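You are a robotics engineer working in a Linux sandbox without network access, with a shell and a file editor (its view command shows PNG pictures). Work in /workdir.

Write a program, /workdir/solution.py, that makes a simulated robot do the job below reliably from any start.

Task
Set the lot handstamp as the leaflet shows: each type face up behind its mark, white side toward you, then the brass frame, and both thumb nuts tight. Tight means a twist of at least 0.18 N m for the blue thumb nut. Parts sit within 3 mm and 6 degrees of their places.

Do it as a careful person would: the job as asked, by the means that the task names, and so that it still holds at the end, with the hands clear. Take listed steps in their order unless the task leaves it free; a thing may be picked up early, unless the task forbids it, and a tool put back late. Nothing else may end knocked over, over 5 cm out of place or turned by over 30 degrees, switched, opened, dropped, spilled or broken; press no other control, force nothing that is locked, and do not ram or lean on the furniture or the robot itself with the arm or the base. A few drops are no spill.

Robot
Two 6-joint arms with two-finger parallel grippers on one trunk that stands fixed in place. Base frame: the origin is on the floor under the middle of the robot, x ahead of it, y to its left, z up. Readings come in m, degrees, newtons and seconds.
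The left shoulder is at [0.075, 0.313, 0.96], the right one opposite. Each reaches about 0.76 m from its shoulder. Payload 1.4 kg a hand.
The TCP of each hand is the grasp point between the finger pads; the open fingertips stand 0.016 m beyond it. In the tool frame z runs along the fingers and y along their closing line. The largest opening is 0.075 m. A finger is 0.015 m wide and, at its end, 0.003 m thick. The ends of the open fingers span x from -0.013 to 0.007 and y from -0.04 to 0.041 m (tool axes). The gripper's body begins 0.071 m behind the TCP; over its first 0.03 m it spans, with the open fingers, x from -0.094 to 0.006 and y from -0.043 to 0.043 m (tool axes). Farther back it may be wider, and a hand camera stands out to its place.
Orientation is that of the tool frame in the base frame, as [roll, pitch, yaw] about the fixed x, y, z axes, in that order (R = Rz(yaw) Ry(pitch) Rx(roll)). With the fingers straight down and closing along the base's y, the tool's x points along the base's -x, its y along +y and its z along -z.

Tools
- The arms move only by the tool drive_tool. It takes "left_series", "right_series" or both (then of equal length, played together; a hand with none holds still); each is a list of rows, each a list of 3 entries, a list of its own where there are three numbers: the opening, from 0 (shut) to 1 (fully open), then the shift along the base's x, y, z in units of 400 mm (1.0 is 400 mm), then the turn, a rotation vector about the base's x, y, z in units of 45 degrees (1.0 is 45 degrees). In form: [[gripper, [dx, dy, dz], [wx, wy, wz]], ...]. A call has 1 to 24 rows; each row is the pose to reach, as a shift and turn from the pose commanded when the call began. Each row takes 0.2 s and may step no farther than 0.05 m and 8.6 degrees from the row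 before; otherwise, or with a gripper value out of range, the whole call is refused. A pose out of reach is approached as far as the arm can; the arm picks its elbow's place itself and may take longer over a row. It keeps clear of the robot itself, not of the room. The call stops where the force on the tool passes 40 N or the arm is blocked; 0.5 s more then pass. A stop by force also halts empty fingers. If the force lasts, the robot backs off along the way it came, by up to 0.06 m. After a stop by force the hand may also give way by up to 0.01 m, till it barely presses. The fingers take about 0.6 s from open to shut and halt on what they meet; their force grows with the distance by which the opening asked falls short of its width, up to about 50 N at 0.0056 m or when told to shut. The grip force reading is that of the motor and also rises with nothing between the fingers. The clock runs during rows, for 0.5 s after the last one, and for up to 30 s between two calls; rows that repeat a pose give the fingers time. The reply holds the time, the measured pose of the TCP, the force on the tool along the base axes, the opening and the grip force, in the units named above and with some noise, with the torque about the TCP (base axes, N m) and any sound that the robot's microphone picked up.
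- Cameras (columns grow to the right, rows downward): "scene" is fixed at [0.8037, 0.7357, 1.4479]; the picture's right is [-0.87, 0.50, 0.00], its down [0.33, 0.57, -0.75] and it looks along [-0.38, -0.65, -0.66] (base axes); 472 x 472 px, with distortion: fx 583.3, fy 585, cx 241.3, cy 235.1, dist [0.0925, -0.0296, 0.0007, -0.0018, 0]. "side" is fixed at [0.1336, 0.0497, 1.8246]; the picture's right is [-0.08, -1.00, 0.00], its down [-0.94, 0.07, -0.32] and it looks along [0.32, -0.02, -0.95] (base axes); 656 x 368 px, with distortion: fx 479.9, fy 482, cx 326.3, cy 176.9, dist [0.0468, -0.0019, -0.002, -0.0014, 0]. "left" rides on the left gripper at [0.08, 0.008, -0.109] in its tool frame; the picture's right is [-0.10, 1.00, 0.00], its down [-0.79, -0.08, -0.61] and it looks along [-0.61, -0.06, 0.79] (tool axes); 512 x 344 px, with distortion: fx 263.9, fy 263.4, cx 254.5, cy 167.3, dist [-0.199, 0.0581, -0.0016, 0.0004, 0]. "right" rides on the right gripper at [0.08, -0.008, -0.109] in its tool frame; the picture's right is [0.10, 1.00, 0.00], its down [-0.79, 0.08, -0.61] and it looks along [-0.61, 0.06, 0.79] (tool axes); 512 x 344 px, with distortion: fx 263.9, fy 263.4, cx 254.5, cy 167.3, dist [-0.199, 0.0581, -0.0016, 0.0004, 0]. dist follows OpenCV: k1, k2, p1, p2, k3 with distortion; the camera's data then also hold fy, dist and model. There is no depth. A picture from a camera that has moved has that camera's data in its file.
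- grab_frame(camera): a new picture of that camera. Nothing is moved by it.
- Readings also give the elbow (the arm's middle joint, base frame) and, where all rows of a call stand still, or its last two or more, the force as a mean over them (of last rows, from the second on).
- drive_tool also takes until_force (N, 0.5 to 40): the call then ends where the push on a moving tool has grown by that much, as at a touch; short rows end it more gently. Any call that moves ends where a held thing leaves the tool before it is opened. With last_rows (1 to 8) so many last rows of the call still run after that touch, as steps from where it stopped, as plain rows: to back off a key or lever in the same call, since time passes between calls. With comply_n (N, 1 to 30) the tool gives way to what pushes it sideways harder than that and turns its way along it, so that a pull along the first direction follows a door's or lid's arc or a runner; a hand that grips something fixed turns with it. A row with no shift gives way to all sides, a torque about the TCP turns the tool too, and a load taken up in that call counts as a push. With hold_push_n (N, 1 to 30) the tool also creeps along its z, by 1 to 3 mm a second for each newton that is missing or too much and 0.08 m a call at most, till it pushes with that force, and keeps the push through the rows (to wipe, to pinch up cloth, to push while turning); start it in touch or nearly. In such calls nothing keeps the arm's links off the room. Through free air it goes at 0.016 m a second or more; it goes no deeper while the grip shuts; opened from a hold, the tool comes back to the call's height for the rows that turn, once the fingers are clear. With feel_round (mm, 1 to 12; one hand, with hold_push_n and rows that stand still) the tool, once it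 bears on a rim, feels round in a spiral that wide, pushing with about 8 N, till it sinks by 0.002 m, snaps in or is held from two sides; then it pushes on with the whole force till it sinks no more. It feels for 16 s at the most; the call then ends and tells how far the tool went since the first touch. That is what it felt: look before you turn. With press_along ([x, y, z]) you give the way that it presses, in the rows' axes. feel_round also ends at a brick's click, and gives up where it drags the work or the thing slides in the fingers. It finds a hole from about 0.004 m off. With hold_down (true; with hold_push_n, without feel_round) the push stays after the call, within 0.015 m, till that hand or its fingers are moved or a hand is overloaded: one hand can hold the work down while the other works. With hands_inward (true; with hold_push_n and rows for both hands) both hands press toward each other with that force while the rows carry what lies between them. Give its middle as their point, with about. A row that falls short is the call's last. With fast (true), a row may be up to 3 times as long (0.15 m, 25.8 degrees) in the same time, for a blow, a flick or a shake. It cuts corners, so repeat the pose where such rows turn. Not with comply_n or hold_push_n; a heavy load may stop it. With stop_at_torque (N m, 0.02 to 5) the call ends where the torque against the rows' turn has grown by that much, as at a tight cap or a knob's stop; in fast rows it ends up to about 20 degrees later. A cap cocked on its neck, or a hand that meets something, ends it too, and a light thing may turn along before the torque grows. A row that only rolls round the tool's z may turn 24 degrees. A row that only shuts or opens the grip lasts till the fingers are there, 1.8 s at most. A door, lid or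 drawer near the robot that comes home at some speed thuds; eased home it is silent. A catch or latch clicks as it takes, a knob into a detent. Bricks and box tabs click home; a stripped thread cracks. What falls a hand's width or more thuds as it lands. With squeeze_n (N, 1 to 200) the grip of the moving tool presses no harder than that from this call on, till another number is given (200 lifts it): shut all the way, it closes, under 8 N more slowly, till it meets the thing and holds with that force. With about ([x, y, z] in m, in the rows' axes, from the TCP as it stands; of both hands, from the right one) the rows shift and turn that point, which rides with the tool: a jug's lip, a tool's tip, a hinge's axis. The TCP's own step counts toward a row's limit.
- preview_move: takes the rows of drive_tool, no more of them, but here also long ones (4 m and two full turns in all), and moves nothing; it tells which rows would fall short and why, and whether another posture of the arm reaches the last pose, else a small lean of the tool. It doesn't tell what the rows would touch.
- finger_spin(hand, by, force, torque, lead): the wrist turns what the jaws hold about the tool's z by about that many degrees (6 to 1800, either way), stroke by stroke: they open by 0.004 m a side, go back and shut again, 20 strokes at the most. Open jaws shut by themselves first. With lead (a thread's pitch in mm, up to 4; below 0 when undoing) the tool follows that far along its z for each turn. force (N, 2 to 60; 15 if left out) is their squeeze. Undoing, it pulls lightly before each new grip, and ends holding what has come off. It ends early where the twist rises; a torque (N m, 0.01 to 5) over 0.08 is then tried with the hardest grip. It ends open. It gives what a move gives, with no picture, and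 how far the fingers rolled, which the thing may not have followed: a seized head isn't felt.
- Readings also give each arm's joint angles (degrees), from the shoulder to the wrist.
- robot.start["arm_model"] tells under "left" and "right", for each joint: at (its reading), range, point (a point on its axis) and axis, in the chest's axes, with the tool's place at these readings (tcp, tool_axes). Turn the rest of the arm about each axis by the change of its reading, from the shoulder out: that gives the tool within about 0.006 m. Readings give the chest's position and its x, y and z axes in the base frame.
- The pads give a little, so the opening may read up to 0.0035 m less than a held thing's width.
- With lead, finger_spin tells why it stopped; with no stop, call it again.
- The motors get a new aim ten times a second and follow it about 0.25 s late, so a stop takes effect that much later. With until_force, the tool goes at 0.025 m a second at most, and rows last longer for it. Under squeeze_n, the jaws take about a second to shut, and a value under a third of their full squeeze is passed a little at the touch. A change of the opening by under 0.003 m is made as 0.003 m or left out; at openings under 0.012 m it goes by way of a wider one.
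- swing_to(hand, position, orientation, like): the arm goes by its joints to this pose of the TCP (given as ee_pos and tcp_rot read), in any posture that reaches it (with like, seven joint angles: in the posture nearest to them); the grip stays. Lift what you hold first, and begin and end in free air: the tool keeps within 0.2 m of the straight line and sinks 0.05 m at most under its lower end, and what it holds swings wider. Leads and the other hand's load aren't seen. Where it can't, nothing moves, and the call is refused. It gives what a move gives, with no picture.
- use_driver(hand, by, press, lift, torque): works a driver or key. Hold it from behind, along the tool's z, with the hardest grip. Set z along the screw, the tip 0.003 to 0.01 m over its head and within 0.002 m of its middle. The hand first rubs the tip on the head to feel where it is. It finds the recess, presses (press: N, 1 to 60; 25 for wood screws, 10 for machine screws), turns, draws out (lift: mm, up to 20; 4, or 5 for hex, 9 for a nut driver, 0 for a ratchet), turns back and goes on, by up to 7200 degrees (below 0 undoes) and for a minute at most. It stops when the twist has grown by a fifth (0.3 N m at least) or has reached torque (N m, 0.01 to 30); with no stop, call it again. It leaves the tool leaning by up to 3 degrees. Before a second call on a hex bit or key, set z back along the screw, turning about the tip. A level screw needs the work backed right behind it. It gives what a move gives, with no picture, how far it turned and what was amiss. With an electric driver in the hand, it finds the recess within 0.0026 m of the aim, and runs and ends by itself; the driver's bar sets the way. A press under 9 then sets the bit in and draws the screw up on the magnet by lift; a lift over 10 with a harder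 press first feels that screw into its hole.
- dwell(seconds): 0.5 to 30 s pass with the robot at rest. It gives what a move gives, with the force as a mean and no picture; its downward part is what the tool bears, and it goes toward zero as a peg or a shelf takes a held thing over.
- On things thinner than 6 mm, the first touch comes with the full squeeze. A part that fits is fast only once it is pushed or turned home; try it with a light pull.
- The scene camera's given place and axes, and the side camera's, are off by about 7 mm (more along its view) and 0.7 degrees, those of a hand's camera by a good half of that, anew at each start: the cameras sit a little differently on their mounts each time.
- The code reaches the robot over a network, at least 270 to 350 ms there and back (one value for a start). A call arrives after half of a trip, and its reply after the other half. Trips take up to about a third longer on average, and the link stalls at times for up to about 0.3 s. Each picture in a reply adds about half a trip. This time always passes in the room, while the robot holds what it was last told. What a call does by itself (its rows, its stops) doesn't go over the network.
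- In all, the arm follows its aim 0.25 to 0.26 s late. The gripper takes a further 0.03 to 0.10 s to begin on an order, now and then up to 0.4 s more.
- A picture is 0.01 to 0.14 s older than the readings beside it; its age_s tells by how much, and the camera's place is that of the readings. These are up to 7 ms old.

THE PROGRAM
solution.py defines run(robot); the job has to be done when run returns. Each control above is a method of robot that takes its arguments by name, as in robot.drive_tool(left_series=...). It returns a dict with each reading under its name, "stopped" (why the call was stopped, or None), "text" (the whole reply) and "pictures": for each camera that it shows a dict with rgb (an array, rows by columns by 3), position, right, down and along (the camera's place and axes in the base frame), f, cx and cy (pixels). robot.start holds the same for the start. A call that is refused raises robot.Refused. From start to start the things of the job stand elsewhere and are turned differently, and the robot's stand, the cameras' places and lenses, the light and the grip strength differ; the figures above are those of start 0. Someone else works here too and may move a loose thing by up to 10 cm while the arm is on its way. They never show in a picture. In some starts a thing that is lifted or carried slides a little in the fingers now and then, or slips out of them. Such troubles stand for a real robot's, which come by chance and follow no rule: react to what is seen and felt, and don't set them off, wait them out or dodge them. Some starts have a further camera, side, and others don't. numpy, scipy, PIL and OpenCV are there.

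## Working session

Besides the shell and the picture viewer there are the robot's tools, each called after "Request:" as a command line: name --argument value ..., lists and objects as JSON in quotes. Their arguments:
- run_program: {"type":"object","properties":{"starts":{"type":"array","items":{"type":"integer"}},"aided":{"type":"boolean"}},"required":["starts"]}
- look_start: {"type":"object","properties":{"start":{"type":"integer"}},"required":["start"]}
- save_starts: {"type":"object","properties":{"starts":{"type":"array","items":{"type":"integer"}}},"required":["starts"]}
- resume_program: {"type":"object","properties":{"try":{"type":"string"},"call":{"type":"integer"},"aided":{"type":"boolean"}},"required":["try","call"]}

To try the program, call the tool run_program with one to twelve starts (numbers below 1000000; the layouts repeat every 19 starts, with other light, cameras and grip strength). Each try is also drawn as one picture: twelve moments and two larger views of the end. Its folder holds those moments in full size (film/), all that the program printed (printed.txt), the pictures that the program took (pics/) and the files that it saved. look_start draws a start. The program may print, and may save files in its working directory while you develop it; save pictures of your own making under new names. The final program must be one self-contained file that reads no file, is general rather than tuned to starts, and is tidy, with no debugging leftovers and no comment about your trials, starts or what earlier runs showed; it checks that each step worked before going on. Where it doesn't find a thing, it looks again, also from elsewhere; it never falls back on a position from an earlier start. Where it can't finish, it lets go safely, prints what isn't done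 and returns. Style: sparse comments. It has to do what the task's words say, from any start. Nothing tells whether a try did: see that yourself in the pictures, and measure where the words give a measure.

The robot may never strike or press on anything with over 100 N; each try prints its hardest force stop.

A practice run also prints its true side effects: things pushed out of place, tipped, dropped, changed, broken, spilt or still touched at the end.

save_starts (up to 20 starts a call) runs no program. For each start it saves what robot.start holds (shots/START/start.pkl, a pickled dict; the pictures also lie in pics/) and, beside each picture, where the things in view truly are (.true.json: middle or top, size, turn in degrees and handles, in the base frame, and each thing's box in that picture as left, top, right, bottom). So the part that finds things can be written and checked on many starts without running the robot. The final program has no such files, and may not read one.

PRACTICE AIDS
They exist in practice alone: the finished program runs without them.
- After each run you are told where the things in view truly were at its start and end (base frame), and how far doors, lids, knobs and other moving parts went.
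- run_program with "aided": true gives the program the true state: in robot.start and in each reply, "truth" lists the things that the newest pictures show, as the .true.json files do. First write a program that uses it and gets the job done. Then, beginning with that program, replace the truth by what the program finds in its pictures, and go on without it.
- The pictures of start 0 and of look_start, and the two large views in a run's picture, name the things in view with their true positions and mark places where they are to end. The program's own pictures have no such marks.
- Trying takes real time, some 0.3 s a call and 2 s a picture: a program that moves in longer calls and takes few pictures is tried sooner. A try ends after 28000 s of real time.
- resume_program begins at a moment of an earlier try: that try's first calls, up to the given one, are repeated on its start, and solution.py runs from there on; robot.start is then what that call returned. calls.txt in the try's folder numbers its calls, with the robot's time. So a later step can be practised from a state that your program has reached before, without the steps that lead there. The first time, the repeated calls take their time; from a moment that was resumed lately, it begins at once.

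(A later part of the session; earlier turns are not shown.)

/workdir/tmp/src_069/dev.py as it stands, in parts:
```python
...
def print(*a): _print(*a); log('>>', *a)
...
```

View /workdir/runs/074_start1032/film.png

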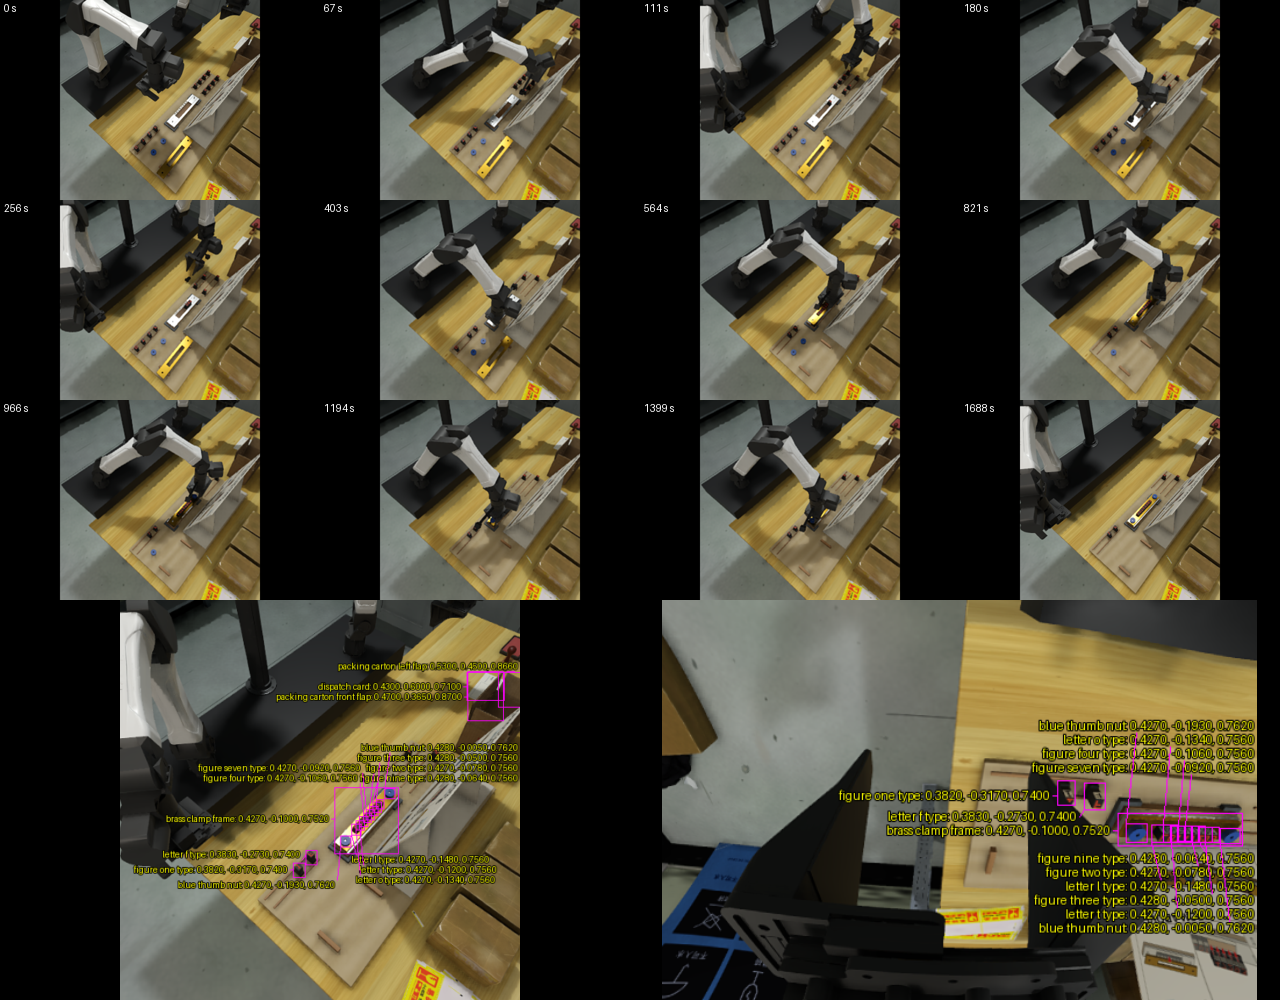

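Request:
run_program --starts '[1028,1031,1033,1035,1037,1040,1042,1043,1044,1057]'

```text
start 1028: the program ran to its end; ended at 1616 s after 764 calls; force stops 0; side effects: none; picture: runs/075_start1028/film.png
truly, at the start (base frame, m): figure nine type middle [0.383, 0.255, 0.74], turned -90.0 degrees; figure two type middle [0.383, 0.167, 0.74], turned -90.0 degrees; letter l type middle [0.383, 0.123, 0.74], turned -90.0 degrees; figure three type middle [0.445, 0.211, 0.74], turned -90.0 degrees; figure seven type middle [0.445, 0.167, 0.74], turned -90.0 degrees; figure four type middle [0.445, 0.123, 0.74], turned -90.0 degrees; letter t type middle [0.383, -0.311, 0.74], turned -90.0 degrees; letter o type middle [0.383, -0.355, 0.74], turned -90.0 degrees; brass clamp frame middle [0.543, -0.263, 0.738], turned -90.0 degrees; blue thumb nut middle [0.444, -0.261, 0.728], turned -50.0 degrees; blue thumb nut middle [0.453, -0.315, 0.728], turned -90.0 degrees; letter e type middle [0.383, 0.211, 0.74], turned -90.0 degrees; stamp leaflet middle [0.56, 0.068, 0.867], turned -90.0 degrees; figure five type middle [0.445, 0.255, 0.74], turned -90.0 degrees; handstamp block middle [0.428, -0.05, 0.744], turned -90.0 degrees; packing carton right flap middle [0.53, 0.33, 0.866], turned to 5.0 degrees (shut -90.0, open 60.0)
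truly, at the end (base frame, m): figure nine type middle [0.428, -0.014, 0.756], turned -90.0 degrees; figure two type middle [0.428, -0.028, 0.756], turned -90.0 degrees; letter l type middle [0.427, -0.098, 0.756], turned -90.0 degrees; figure three type middle [0.428, 0.0, 0.756], turned -90.0 degrees; figure seven type middle [0.427, -0.043, 0.756], turned -90.0 degrees; figure four type middle [0.427, -0.056, 0.756], turned -90.0 degrees; letter t type middle [0.427, -0.07, 0.756], turned -90.0 degrees; letter o type middle [0.427, -0.084, 0.756], turned -90.0 degrees; brass clamp frame middle [0.427, -0.05, 0.752], turned -90.0 degrees; blue thumb nut middle [0.428, 0.045, 0.762], turned -121.0 degrees; blue thumb nut middle [0.427, -0.143, 0.762], turned -80.0 degrees; packing carton front flap middle [0.47, 0.415, 0.87], turned to 6.0 degrees (shut -90.0, open 60.0); figure one type middle [0.382, -0.267, 0.74], turned -90.0 degrees; packing carton right flap middle [0.53, 0.33, 0.866], turned to 5.0 degrees (shut -90.0, open 60.0); packing carton middle [0.53, 0.415, 0.773], turned -90.0 degrees; letter f type middle [0.382, -0.223, 0.74], turned -90.0 degrees
truly, parts that move: packing carton right flap turns from -90 (shut) to 60 (open) degrees: 5 at the start, 5 to 5 on the way, 5 at the end; packing carton front flap turns from -90 (shut) to 60 (open) degrees: 6 at the start, 6 to 6 on the way, 6 at the end; packing carton back flap turns from -90 (shut) to 60 (open) degrees: 4 at the start, 4 to 4 on the way, 4 at the end
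Trouble: the nut is not where it was
The handstamp is set.

start 1031: the program ran to its end; ended at 1574 s after 751 calls; force stops 0; side effects: none; picture: runs/075_start1031/film.png
truly, at the start (base frame, m): figure nine type middle [0.383, 0.205, 0.74], turned -90.0 degrees; figure two type middle [0.383, 0.117, 0.74], turned -90.0 degrees; letter l type middle [0.383, 0.073, 0.74], turned -90.0 degrees; figure three type middle [0.445, 0.161, 0.74], turned -90.0 degrees; figure seven type middle [0.445, 0.117, 0.74], turned -90.0 degrees; figure four type middle [0.445, 0.058, 0.74], turned 176.0 degrees; letter t type middle [0.383, -0.361, 0.74], turned -90.0 degrees; letter o type middle [0.383, -0.405, 0.74], turned -90.0 degrees; brass clamp frame middle [0.543, -0.313, 0.738], turned -90.0 degrees; blue thumb nut middle [0.453, -0.295, 0.728], turned -90.0 degrees; blue thumb nut middle [0.471, -0.35, 0.728], turned -124.0 degrees; letter f type middle [0.383, -0.273, 0.74], turned -90.0 degrees; figure one type middle [0.383, -0.317, 0.74], turned -90.0 degrees; letter e type middle [0.383, 0.161, 0.74], turned -90.0 degrees; handstamp block middle [0.428, -0.1, 0.744], turned -90.0 degrees; stamp board middle [0.494, -0.1, 0.722], turned -90.0 degrees
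truly, at the end (base frame, m): figure nine type middle [0.427, -0.064, 0.756], turned -90.0 degrees; figure two type middle [0.427, -0.078, 0.756], turned -90.0 degrees; letter l type middle [0.427, -0.148, 0.756], turned -90.0 degrees; figure three type middle [0.428, -0.05, 0.756], turned -90.0 degrees; figure seven type middle [0.427, -0.092, 0.756], turned -90.0 degrees; figure four type middle [0.427, -0.106, 0.756], turned -90.0 degrees; letter t type middle [0.427, -0.12, 0.756], turned -90.0 degrees; letter o type middle [0.427, -0.134, 0.756], turned -90.0 degrees; brass clamp frame middle [0.427, -0.1, 0.752], turned -90.0 degrees; blue thumb nut middle [0.428, -0.005, 0.762], turned 31.0 degrees; blue thumb nut middle [0.427, -0.193, 0.762], turned -83.0 degrees; packing carton front flap middle [0.47, 0.365, 0.87], turned to 6.0 degrees (shut -90.0, open 60.0); packing carton left flap middle [0.53, 0.45, 0.866], turned to 7.0 degrees (shut -90.0, open 60.0); figure one type middle [0.382, -0.317, 0.74], turned -90.0 degrees; dispatch card middle [0.43, 0.6, 0.71], turned -87.0 degrees; letter f type middle [0.382, -0.273, 0.74], turned -90.0 degrees
truly, parts that move: packing carton right flap turns from -90 (shut) to 60 (open) degrees: 5 at the start, 5 to 5 on the way, 5 at the end; packing carton front flap turns from -90 (shut) to 60 (open) degrees: 6 at the start, 6 to 6 on the way, 6 at the end; packing carton left flap turns from -90 (shut) to 60 (open) degrees: 7 at the start, 7 to 7 on the way, 7 at the end; packing carton back flap turns from -90 (shut) to 60 (open) degrees: 4 at the start, 4 to 4 on the way, 4 at the end
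The handstamp is set.

start 1033: the program ran to its end; ended at 1406 s after 652 calls; force stops 0; side effects: none; picture: runs/075_start1033/film.png
truly, at the start (base frame, m): figure nine type middle [0.383, 0.205, 0.74], turned -90.0 degrees; figure two type middle [0.383, 0.117, 0.74], turned -90.0 degrees; letter l type middle [0.383, 0.073, 0.74], turned -90.0 degrees; figure three type middle [0.445, 0.161, 0.74], turned -90.0 degrees; figure seven type middle [0.445, 0.117, 0.74], turned -90.0 degrees; figure four type middle [0.445, 0.073, 0.74], turned -90.0 degrees; letter t type middle [0.383, -0.361, 0.74], turned -90.0 degrees; letter o type middle [0.383, -0.405, 0.74], turned -90.0 degrees; brass clamp frame middle [0.543, -0.313, 0.738], turned -90.0 degrees; blue thumb nut middle [0.441, -0.283, 0.728], turned 105.0 degrees; blue thumb nut middle [0.453, -0.365, 0.728], turned -90.0 degrees; packing carton front flap middle [0.47, 0.365, 0.87], turned to 6.0 degrees (shut -90.0, open 60.0); packing carton left flap middle [0.53, 0.45, 0.866], turned to 7.0 degrees (shut -90.0, open 60.0); packing carton back flap middle [0.589, 0.365, 0.87], turned to 4.0 degrees (shut -90.0, open 60.0); packing carton right flap middle [0.53, 0.28, 0.866], turned to 5.0 degrees (shut -90.0, open 60.0); packing carton middle [0.53, 0.365, 0.773], turned -90.0 degrees
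truly, at the end (base frame, m): figure nine type middle [0.428, -0.065, 0.756], turned -91.0 degrees; figure two type middle [0.428, -0.079, 0.756], turned -90.0 degrees; letter l type middle [0.427, -0.149, 0.756], turned -90.0 degrees; figure three type middle [0.428, -0.051, 0.756], turned -91.0 degrees; figure seven type middle [0.427, -0.093, 0.756], turned -90.0 degrees; figure four type middle [0.427, -0.108, 0.756], turned -90.0 degrees; letter t type middle [0.427, -0.121, 0.756], turned -90.0 degrees; letter o type middle [0.427, -0.135, 0.756], turned -90.0 degrees; brass clamp frame middle [0.427, -0.099, 0.752], turned -90.0 degrees; blue thumb nut middle [0.428, -0.005, 0.762], turned 146.0 degrees; blue thumb nut middle [0.427, -0.193, 0.762], turned -33.0 degrees; packing carton front flap middle [0.47, 0.365, 0.87], turned to 6.0 degrees (shut -90.0, open 60.0); figure one type middle [0.383, -0.317, 0.74], turned -90.0 degrees; packing carton left flap middle [0.53, 0.45, 0.866], turned to 7.0 degrees (shut -90.0, open 60.0); letter f type middle [0.383, -0.273, 0.74], turned -90.0 degrees; dispatch card middle [0.43, 0.6, 0.71], turned -87.0 degrees
truly, parts that move: packing carton front flap turns from -90 (shut) to 60 (open) degrees: 6 at the start, 6 to 6 on the way, 6 at the end; packing carton left flap turns from -90 (shut) to 60 (open) degrees: 7 at the start, 7 to 7 on the way, 7 at the end; packing carton back flap turns from -90 (shut) to 60 (open) degrees: 4 at the start, 4 to 4 on the way, 4 at the end; packing carton right flap turns from -90 (shut) to 60 (open) degrees: 5 at the start, 5 to 5 on the way, 5 at the end
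The handstamp is set.

start 1035: the program ran to its end; ended at 1444 s after 653 calls; force stops 0; side effects: none; picture: runs/075_start1035/film.png
truly, at the start (base frame, m): figure nine type middle [0.383, 0.255, 0.74], turned -90.0 degrees; figure two type middle [0.383, 0.167, 0.74], turned -90.0 degrees; letter l type middle [0.383, 0.123, 0.74], turned -90.0 degrees; figure three type middle [0.445, 0.211, 0.74], turned -90.0 degrees; figure seven type middle [0.445, 0.167, 0.74], turned -90.0 degrees; figure four type middle [0.445, 0.123, 0.74], turned -90.0 degrees; letter t type middle [0.383, -0.311, 0.74], turned -90.0 degrees; letter o type middle [0.383, -0.355, 0.74], turned -90.0 degrees; brass clamp frame middle [0.543, -0.263, 0.738], turned -90.0 degrees; blue thumb nut middle [0.466, -0.232, 0.728], turned -134.0 degrees; blue thumb nut middle [0.453, -0.315, 0.728], turned -90.0 degrees; packing carton front flap middle [0.47, 0.415, 0.87], turned to 6.0 degrees (shut -90.0, open 60.0); packing carton left flap middle [0.53, 0.5, 0.866], turned to 7.0 degrees (shut -90.0, open 60.0); letter f type middle [0.383, -0.223, 0.74], turned -90.0 degrees; figure one type middle [0.383, -0.267, 0.74], turned -90.0 degrees; packing carton right flap middle [0.53, 0.33, 0.866], turned to 5.0 degrees (shut -90.0, open 60.0)
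truly, at the end (base frame, m): figure nine type middle [0.428, -0.015, 0.756], turned -91.0 degrees; figure two type middle [0.428, -0.029, 0.756], turned -91.0 degrees; letter l type middle [0.427, -0.099, 0.756], turned -90.0 degrees; figure three type middle [0.428, -0.001, 0.756], turned -91.0 degrees; figure seven type middle [0.428, -0.043, 0.756], turned -91.0 degrees; figure four type middle [0.427, -0.058, 0.756], turned -90.0 degrees; letter t type middle [0.427, -0.072, 0.756], turned -90.0 degrees; letter o type middle [0.427, -0.085, 0.756], turned -90.0 degrees; brass clamp frame middle [0.427, -0.049, 0.752], turned -90.0 degrees; blue thumb nut middle [0.428, 0.045, 0.762], turned -114.0 degrees; blue thumb nut middle [0.427, -0.143, 0.762], turned -34.0 degrees; packing carton front flap middle [0.47, 0.415, 0.87], turned to 6.0 degrees (shut -90.0, open 60.0); packing carton left flap middle [0.53, 0.5, 0.866], turned to 7.0 degrees (shut -90.0, open 60.0); figure one type middle [0.383, -0.267, 0.74], turned -90.0 degrees; letter f type middle [0.383, -0.223, 0.74], turned -90.0 degrees; packing carton right flap middle [0.53, 0.33, 0.866], turned to 5.0 degrees (shut -90.0, open 60.0)
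truly, parts that move: packing carton front flap turns from -90 (shut) to 60 (open) degrees: 6 at the start, 6 to 6 on the way, 6 at the end; packing carton left flap turns from -90 (shut) to 60 (open) degrees: 7 at the start, 7 to 7 on the way, 7 at the end; packing carton right flap turns from -90 (shut) to 60 (open) degrees: 5 at the start, 5 to 5 on the way, 5 at the end; packing carton back flap turns from -90 (shut) to 60 (open) degrees: 4 at the start, 4 to 4 on the way, 4 at the end
The handstamp is set.

start 1037: the program ran to its end; ended at 1548 s after 725 calls; force stops 0; side effects: none; picture: runs/075_start1037/film.png
truly, at the start (base frame, m): figure nine type middle [0.483, 0.205, 0.74], turned -90.0 degrees; figure two type middle [0.483, 0.117, 0.74], turned -90.0 degrees; letter l type middle [0.483, 0.073, 0.74], turned -90.0 degrees; figure three type middle [0.545, 0.161, 0.74], turned -90.0 degrees; figure seven type middle [0.545, 0.117, 0.74], turned -90.0 degrees; figure four type middle [0.545, 0.073, 0.74], turned -90.0 degrees; letter t type middle [0.483, -0.361, 0.74], turned -90.0 degrees; letter o type middle [0.483, -0.405, 0.74], turned -90.0 degrees; brass clamp frame middle [0.643, -0.313, 0.738], turned -90.0 degrees; blue thumb nut middle [0.553, -0.295, 0.728], turned -90.0 degrees; blue thumb nut middle [0.564, -0.378, 0.728], turned 149.0 degrees; figure one type middle [0.483, -0.317, 0.74], turned -90.0 degrees; letter f type middle [0.483, -0.273, 0.74], turned -90.0 degrees; packing carton front flap middle [0.57, 0.365, 0.87], turned to 6.0 degrees (shut -90.0, open 60.0); handstamp block middle [0.528, -0.1, 0.744], turned -90.0 degrees; packing carton left flap middle [0.63, 0.45, 0.866],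 turned to 7.0 degrees (shut -90.0, open 60.0)
truly, at the end (base frame, m): figure nine type middle [0.528, -0.064, 0.756], turned -90.0 degrees; figure two type middle [0.528, -0.078, 0.756], turned -90.0 degrees; letter l type middle [0.528, -0.148, 0.756], turned -90.0 degrees; figure three type middle [0.528, -0.05, 0.756], turned -90.0 degrees; figure seven type middle [0.528, -0.092, 0.756], turned -90.0 degrees; figure four type middle [0.528, -0.107, 0.756], turned -90.0 degrees; letter t type middle [0.528, -0.121, 0.756], turned -91.0 degrees; letter o type middle [0.528, -0.134, 0.756], turned -90.0 degrees; brass clamp frame middle [0.528, -0.1, 0.752], turned -90.0 degrees; blue thumb nut middle [0.529, -0.005, 0.762], turned -124.0 degrees; blue thumb nut middle [0.528, -0.193, 0.762], turned 90.0 degrees; figure one type middle [0.483, -0.317, 0.74], turned -90.0 degrees; packing carton front flap middle [0.57, 0.365, 0.87], turned to 6.0 degrees (shut -90.0, open 60.0); letter f type middle [0.483, -0.273, 0.74], turned -90.0 degrees; dispatch card middle [0.53, 0.6, 0.71], turned -87.0 degrees; packing carton left flap middle [0.63, 0.45, 0.866], turned to 7.0 degrees (shut -90.0, open 60.0)
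truly, parts that move: packing carton front flap turns from -90 (shut) to 60 (open) degrees: 6 at the start, 6 to 6 on the way, 6 at the end; packing carton left flap turns from -90 (shut) to 60 (open) degrees: 7 at the start, 7 to 7 on the way, 7 at the end; packing carton right flap turns from -90 (shut) to 60 (open) degrees: 5 at the start, 5 to 5 on the way, 5 at the end
The handstamp is set.

start 1040: the program ran to its end; ended at 1535 s after 701 calls; force stops 0; side effects: none; picture: runs/075_start1040/film.png
truly, at the start (base frame, m): figure nine type middle [0.483, 0.355, 0.74], turned -90.0 degrees; figure two type middle [0.483, 0.267, 0.74], turned -90.0 degrees; letter l type middle [0.483, 0.223, 0.74], turned -90.0 degrees; figure three type middle [0.545, 0.311, 0.74], turned -90.0 degrees; figure seven type middle [0.545, 0.267, 0.74], turned -90.0 degrees; figure four type middle [0.545, 0.223, 0.74], turned -90.0 degrees; letter t type middle [0.483, -0.211, 0.74], turned -90.0 degrees; letter o type middle [0.483, -0.255, 0.74], turned -90.0 degrees; brass clamp frame middle [0.643, -0.163, 0.738], turned -90.0 degrees; blue thumb nut middle [0.573, -0.163, 0.728], turned -83.0 degrees; blue thumb nut middle [0.553, -0.215, 0.728], turned -90.0 degrees; packing carton front flap middle [0.57, 0.515, 0.87], turned to 6.0 degrees (shut -90.0, open 60.0); letter e type middle [0.483, 0.311, 0.74], turned -90.0 degrees; packing carton right flap middle [0.63, 0.43, 0.866], turned to 5.0 degrees (shut -90.0, open 60.0); figure five type middle [0.545, 0.355, 0.74], turned -90.0 degrees; packing carton left flap middle [0.63, 0.6, 0.866], turned to 7.0 degrees (shut -90.0, open 60.0)
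truly, at the end (base frame, m): figure nine type middle [0.528, 0.085, 0.756], turned -90.0 degrees; figure two type middle [0.528, 0.071, 0.756], turned -91.0 degrees; letter l type middle [0.528, 0.001, 0.756], turned -90.0 degrees; figure three type middle [0.528, 0.099, 0.756], turned -90.0 degrees; figure seven type middle [0.528, 0.057, 0.756], turned -91.0 degrees; figure four type middle [0.528, 0.042, 0.756], turned -90.0 degrees; letter t type middle [0.528, 0.028, 0.756], turned -90.0 degrees; letter o type middle [0.528, 0.015, 0.756], turned -90.0 degrees; brass clamp frame middle [0.527, 0.051, 0.752], turned -90.0 degrees; blue thumb nut middle [0.529, 0.144, 0.762], turned -27.0 degrees; blue thumb nut middle [0.528, -0.044, 0.762], turned -123.0 degrees; packing carton front flap middle [0.57, 0.515, 0.87], turned to 6.0 degrees (shut -90.0, open 60.0); letter e type middle [0.483, 0.311, 0.74], turned -90.0 degrees; figure five type middle [0.545, 0.355, 0.74], turned -90.0 degrees; packing carton right flap middle [0.63, 0.43, 0.866], turned to 5.0 degrees (shut -90.0, open 60.0); packing carton left flap middle [0.63, 0.6, 0.866], turned to 7.0 degrees (shut -90.0, open 60.0)
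truly, parts that move: packing carton front flap turns from -90 (shut) to 60 (open) degrees: 6 at the start, 6 to 6 on the way, 6 at the end; packing carton right flap turns from -90 (shut) to 60 (open) degrees: 5 at the start, 5 to 5 on the way, 5 at the end; packing carton left flap turns from -90 (shut) to 60 (open) degrees: 7 at the start, 7 to 7 on the way, 7 at the end
The handstamp is set.

start 1042: the program ran to its end; ended at 1706 s after 789 calls; force stops 0; side effects: none; picture: runs/075_start1042/film.png
truly, at the start (base frame, m): figure nine type middle [0.483, 0.405, 0.74], turned -90.0 degrees; figure two type middle [0.483, 0.317, 0.74], turned -90.0 degrees; letter l type middle [0.483, 0.257, 0.741], turned 107.0 degrees; figure three type middle [0.545, 0.361, 0.74], turned -90.0 degrees; figure seven type middle [0.545, 0.317, 0.74], turned -90.0 degrees; figure four type middle [0.545, 0.273, 0.74], turned -90.0 degrees; letter t type middle [0.483, -0.161, 0.74], turned -90.0 degrees; letter o type middle [0.483, -0.205, 0.74], turned -90.0 degrees; brass clamp frame middle [0.643, -0.113, 0.738], turned -90.0 degrees; blue thumb nut middle [0.553, -0.095, 0.728], turned -90.0 degrees; blue thumb nut middle [0.545, -0.173, 0.728], turned 131.0 degrees; packing carton front flap middle [0.57, 0.565, 0.87], turned to 6.0 degrees (shut -90.0, open 60.0); letter e type middle [0.483, 0.361, 0.74], turned -90.0 degrees; packing carton right flap middle [0.63, 0.48, 0.866], turned to 5.0 degrees (shut -90.0, open 60.0); figure five type middle [0.545, 0.405, 0.74], turned -90.0 degrees; packing carton left flap middle [0.63, 0.65, 0.866], turned to 7.0 degrees (shut -90.0, open 60.0)
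truly, at the end (base frame, m): figure nine type middle [0.529, 0.136, 0.756], turned -90.0 degrees; figure two type middle [0.528, 0.122, 0.756], turned -90.0 degrees; letter l type middle [0.528, 0.051, 0.756], turned -90.0 degrees; figure three type middle [0.529, 0.149, 0.756], turned -90.0 degrees; figure seven type middle [0.528, 0.107, 0.756], turned -90.0 degrees; figure four type middle [0.528, 0.093, 0.756], turned -90.0 degrees; letter t type middle [0.529, 0.079, 0.756], turned -90.0 degrees; letter o type middle [0.528, 0.065, 0.756], turned -90.0 degrees; brass clamp frame middle [0.528, 0.1, 0.752], turned -90.0 degrees; blue thumb nut middle [0.529, 0.195, 0.762], turned 6.0 degrees; blue thumb nut middle [0.528, 0.007, 0.762], turned 95.0 degrees; letter e type middle [0.484, 0.361, 0.74], turned -90.0 degrees; packing carton front flap middle [0.57, 0.565, 0.87], turned to 6.0 degrees (shut -90.0, open 60.0); figure five type middle [0.546, 0.405, 0.74], turned -90.0 degrees; packing carton right flap middle [0.63, 0.48, 0.866], turned to 5.0 degrees (shut -90.0, open 60.0)
truly, parts that move: packing carton front flap turns from -90 (shut) to 60 (open) degrees: 6 at the start, 6 to 6 on the way, 6 at the end; packing carton right flap turns from -90 (shut) to 60 (open) degrees: 5 at the start, 5 to 5 on the way, 5 at the end; packing carton left flap turns from -90 (shut) to 60 (open) degrees: 7 at the start, 7 to 7 on the way, 7 at the end
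The handstamp is set.

start 1043: the program ran to its end; ended at 1750 s after 919 calls; force stops 0; side effects: none; picture: runs/075_start1043/film.png
truly, at the start (base frame, m): figure nine type middle [0.433, 0.355, 0.74], turned -90.0 degrees; figure two type middle [0.433, 0.267, 0.74], turned -90.0 degrees; letter l type middle [0.433, 0.223, 0.74], turned -90.0 degrees; figure three type middle [0.495, 0.311, 0.74], turned -90.0 degrees; figure seven type middle [0.495, 0.267, 0.74], turned -90.0 degrees; figure four type middle [0.495, 0.223, 0.74], turned -90.0 degrees; letter t type middle [0.433, -0.211, 0.74], turned -90.0 degrees; letter o type middle [0.433, -0.255, 0.74], turned -90.0 degrees; brass clamp frame middle [0.593, -0.163, 0.738], turned -90.0 degrees; blue thumb nut middle [0.503, -0.145, 0.728], turned -90.0 degrees; blue thumb nut middle [0.503, -0.215, 0.728], turned -90.0 degrees; letter e type middle [0.433, 0.311, 0.74], turned -90.0 degrees; stamp leaflet middle [0.61, 0.168, 0.867], turned -90.0 degrees; handstamp block middle [0.478, 0.05, 0.744], turned -90.0 degrees; figure five type middle [0.495, 0.355, 0.74], turned -90.0 degrees; stamp board middle [0.544, 0.05, 0.722], turned -90.0 degrees
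truly, at the end (base frame, m): figure nine type middle [0.478, 0.086, 0.756], turned -90.0 degrees; figure two type middle [0.478, 0.072, 0.756], turned -90.0 degrees; letter l type middle [0.477, 0.001, 0.756], turned -89.0 degrees; figure three type middle [0.478, 0.1, 0.756], turned -90.0 degrees; figure seven type middle [0.478, 0.059, 0.756], turned -90.0 degrees; figure four type middle [0.477, 0.044, 0.756], turned -90.0 degrees; letter t type middle [0.477, 0.03, 0.756], turned -90.0 degrees; letter o type middle [0.477, 0.015, 0.756], turned -89.0 degrees; brass clamp frame middle [0.477, 0.05, 0.752], turned -90.0 degrees; blue thumb nut middle [0.478, 0.145, 0.762], turned 173.0 degrees; blue thumb nut middle [0.477, -0.043, 0.762], turned -140.0 degrees; packing carton front flap middle [0.52, 0.515, 0.87], turned to 6.0 degrees (shut -90.0, open 60.0); letter e type middle [0.433, 0.312, 0.74], turned -90.0 degrees; figure five type middle [0.495, 0.355, 0.74], turned -90.0 degrees; packing carton right flap middle [0.58, 0.431, 0.866], turned to 5.0 degrees (shut -90.0, open 60.0); packing carton left flap middle [0.58, 0.6, 0.866], turned to 7.0 degrees (shut -90.0, open 60.0)
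truly, parts that move: packing carton right flap turns from -90 (shut) to 60 (open) degrees: 5 at the start, 5 to 5 on the way, 5 at the end; packing carton front flap turns from -90 (shut) to 60 (open) degrees: 6 at the start, 6 to 6 on the way, 6 at the end; packing carton left flap turns from -90 (shut) to 60 (open) degrees: 7 at the start, 7 to 7 on the way, 7 at the end
Trouble: stopped in row 8 (left hand): the held thing left the tool; the commanded pose is now the measured one
The handstamp is set.

start 1044: the program ran to its end; ended at 1543 s after 765 calls; force stops 0; side effects: none; picture: runs/075_start1044/film.png
truly, at the start (base frame, m): figure nine type middle [0.433, 0.355, 0.74], turned -90.0 degrees; figure two type middle [0.433, 0.267, 0.74], turned -90.0 degrees; letter l type middle [0.433, 0.223, 0.74], turned -90.0 degrees; figure three type middle [0.495, 0.311, 0.74], turned -90.0 degrees; figure seven type middle [0.495, 0.267, 0.74], turned -90.0 degrees; figure four type middle [0.495, 0.223, 0.74], turned -90.0 degrees; letter t type middle [0.433, -0.211, 0.74], turned -90.0 degrees; letter o type middle [0.433, -0.255, 0.74], turned -90.0 degrees; brass clamp frame middle [0.593, -0.163, 0.738], turned -90.0 degrees; blue thumb nut middle [0.503, -0.145, 0.728], turned -90.0 degrees; blue thumb nut middle [0.503, -0.215, 0.728], turned -90.0 degrees; packing carton front flap middle [0.52, 0.515, 0.87], turned to 6.0 degrees (shut -90.0, open 60.0); letter e type middle [0.433, 0.311, 0.74], turned -90.0 degrees; packing carton right flap middle [0.58, 0.43, 0.866], turned to 5.0 degrees (shut -90.0, open 60.0); figure five type middle [0.495, 0.355, 0.74], turned -90.0 degrees; packing carton left flap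 middle [0.58, 0.6, 0.866], turned to 7.0 degrees (shut -90.0, open 60.0)
truly, at the end (base frame, m): figure nine type middle [0.478, 0.086, 0.756], turned -90.0 degrees; figure two type middle [0.478, 0.072, 0.756], turned -90.0 degrees; letter l type middle [0.477, 0.002, 0.756], turned -90.0 degrees; figure three type middle [0.478, 0.1, 0.756], turned -90.0 degrees; figure seven type middle [0.478, 0.059, 0.756], turned -90.0 degrees; figure four type middle [0.477, 0.044, 0.756], turned -90.0 degrees; letter t type middle [0.477, 0.03, 0.756], turned -90.0 degrees; letter o type middle [0.478, 0.016, 0.756], turned -90.0 degrees; brass clamp frame middle [0.477, 0.05, 0.752], turned -90.0 degrees; blue thumb nut middle [0.478, 0.145, 0.762], turned 113.0 degrees; blue thumb nut middle [0.477, -0.043, 0.762], turned 162.0 degrees; packing carton front flap middle [0.52, 0.515, 0.87], turned to 6.0 degrees (shut -90.0, open 60.0); letter e type middle [0.433, 0.312, 0.74], turned -90.0 degrees; figure five type middle [0.495, 0.355, 0.74], turned -90.0 degrees; packing carton right flap middle [0.58, 0.43, 0.866], turned to 5.0 degrees (shut -90.0, open 60.0); packing carton left flap middle [0.58, 0.6, 0.866], turned to 7.0 degrees (shut -90.0, open 60.0)
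truly, parts that move: packing carton front flap turns from -90 (shut) to 60 (open) degrees: 6 at the start, 6 to 6 on the way, 6 at the end; packing carton right flap turns from -90 (shut) to 60 (open) degrees: 5 at the start, 5 to 5 on the way, 5 at the end; packing carton left flap turns from -90 (shut) to 60 (open) degrees: 7 at the start, 7 to 7 on the way, 7 at the end
The handstamp is set.

start 1057: the program ran to its end; ended at 1652 s after 747 calls; force stops 0; side effects: none; picture: runs/075_start1057/film.png
truly, at the start (base frame, m): figure nine type middle [0.483, 0.305, 0.74], turned -90.0 degrees; figure two type middle [0.483, 0.217, 0.74], turned -90.0 degrees; letter l type middle [0.483, 0.173, 0.74], turned -90.0 degrees; figure three type middle [0.545, 0.261, 0.74], turned -90.0 degrees; figure seven type middle [0.545, 0.217, 0.74], turned -90.0 degrees; figure four type middle [0.545, 0.173, 0.74], turned -90.0 degrees; letter t type middle [0.483, -0.261, 0.74], turned -90.0 degrees; letter o type middle [0.483, -0.305, 0.74], turned -90.0 degrees; brass clamp frame middle [0.643, -0.213, 0.738], turned -90.0 degrees; blue thumb nut middle [0.553, -0.195, 0.728], turned -90.0 degrees; blue thumb nut middle [0.553, -0.265, 0.728], turned -90.0 degrees; packing carton front flap middle [0.57, 0.465, 0.87], turned to 6.0 degrees (shut -90.0, open 60.0); letter e type middle [0.483, 0.261, 0.74], turned -90.0 degrees; packing carton right flap middle [0.63, 0.38, 0.866], turned to 5.0 degrees (shut -90.0, open 60.0); packing carton left flap middle [0.63, 0.55, 0.866], turned to 7.0 degrees (shut -90.0, open 60.0); figure one type middle [0.483, -0.217, 0.74], turned -90.0 degrees
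truly, at the end (base frame, m): figure nine type middle [0.528, 0.034, 0.756], turned -90.0 degrees; figure two type middle [0.528, 0.02, 0.756], turned -90.0 degrees; letter l type middle [0.527, -0.05, 0.756], turned -90.0 degrees; figure three type middle [0.528, 0.048, 0.756], turned -90.0 degrees; figure seven type middle [0.528, 0.006, 0.756], turned -90.0 degrees; figure four type middle [0.528, -0.008, 0.756], turned -90.0 degrees; letter t type middle [0.528, -0.022, 0.756], turned -90.0 degrees; letter o type middle [0.528, -0.036, 0.756], turned -90.0 degrees; brass clamp frame middle [0.528, -0.001, 0.752], turned -91.0 degrees; blue thumb nut middle [0.529, 0.094, 0.762], turned -105.0 degrees; blue thumb nut middle [0.528, -0.094, 0.762], turned -24.0 degrees; packing carton front flap middle [0.57, 0.465, 0.87], turned to 6.0 degrees (shut -90.0, open 60.0); letter e type middle [0.483, 0.261, 0.74], turned -90.0 degrees; figure one type middle [0.483, -0.217, 0.74], turned -90.0 degrees; packing carton left flap middle [0.63, 0.55, 0.866], turned to 7.0 degrees (shut -90.0, open 60.0); figure five type middle [0.545, 0.305, 0.74], turned -90.0 degrees
truly, parts that move: packing carton front flap turns from -90 (shut) to 60 (open) degrees: 6 at the start, 6 to 6 on the way, 6 at the end; packing carton right flap turns from -90 (shut) to 60 (open) degrees: 5 at the start, 5 to 5 on the way, 5 at the end; packing carton left flap turns from -90 (shut) to 60 (open) degrees: 7 at the start, 7 to 7 on the way, 7 at the end
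The handstamp is set.
```

```bash
cd /workdir; cmp solution.py runs/075_start1057/solution.py && cmp solution.py runs/074_start1026/solution.py && echo same; python - <<'E'
import cv2,glob,numpy as np
ims=[]
for d in ('runs/075_start1043','runs/075_start1028'):
    f=sorted(glob.glob(d+'/pics/*.png'),key=lambda f:int(f.split('/')[-1].split('_')[0]))[-1]; print(f)
    ims.append(cv2.resize(cv2.imread(f)[::-1,::-1],None,fx=2,fy=2,interpolation=cv2.INTER_CUBIC))
cv2.imwrite('tmp/v.png',np.vstack(ims))
E
```

```text
same
runs/075_start1043/pics/982_left.png
runs/075_start1028/pics/823_left.png
```

View /workdir/tmp/v.png

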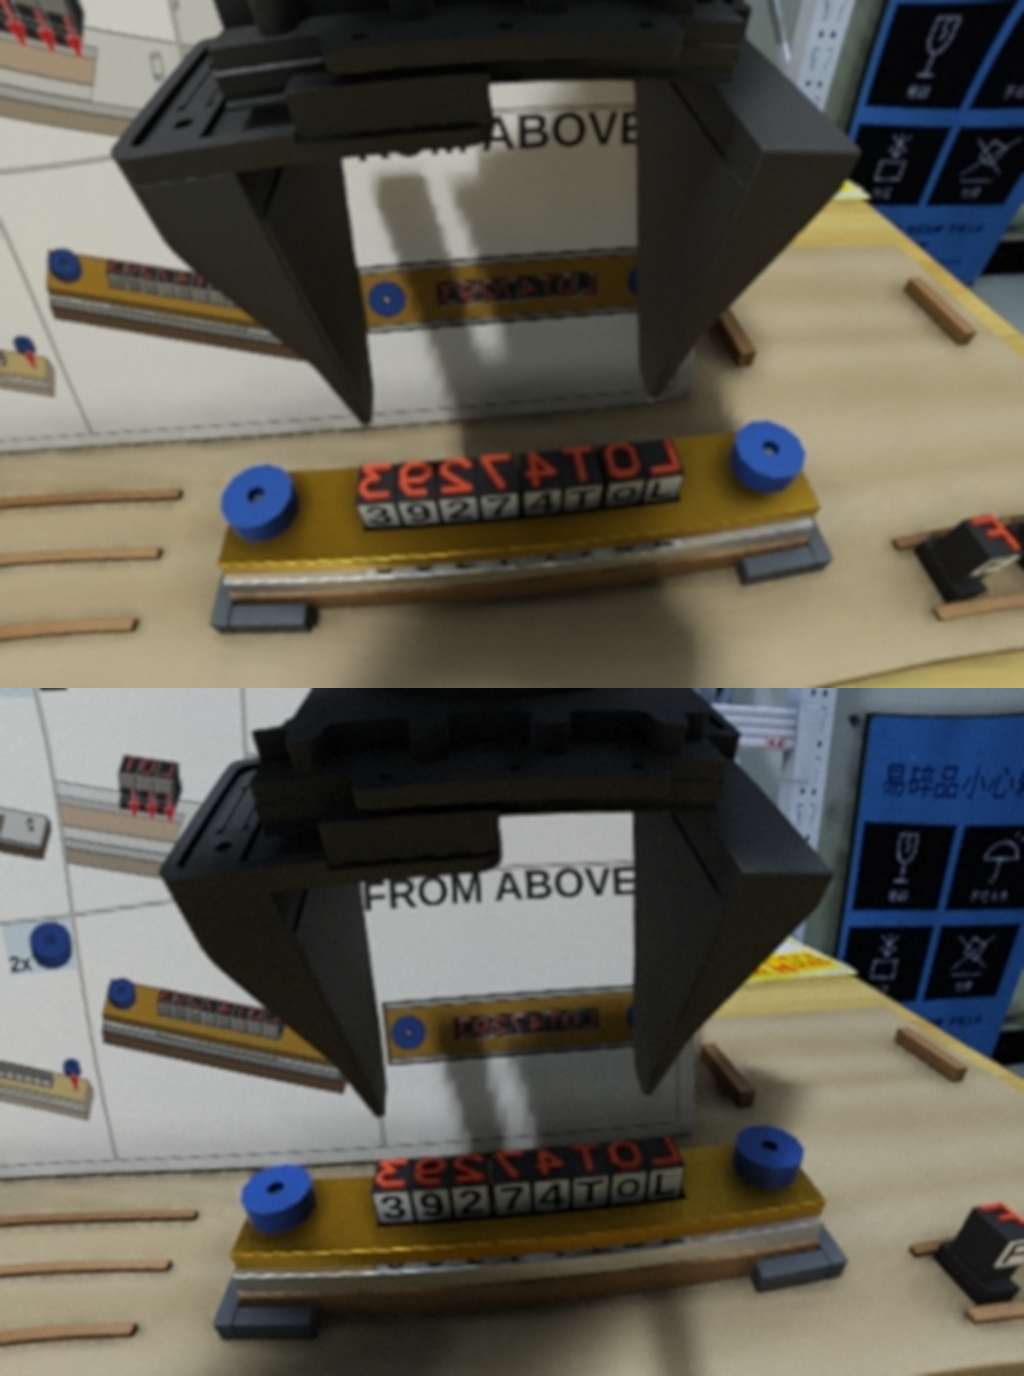

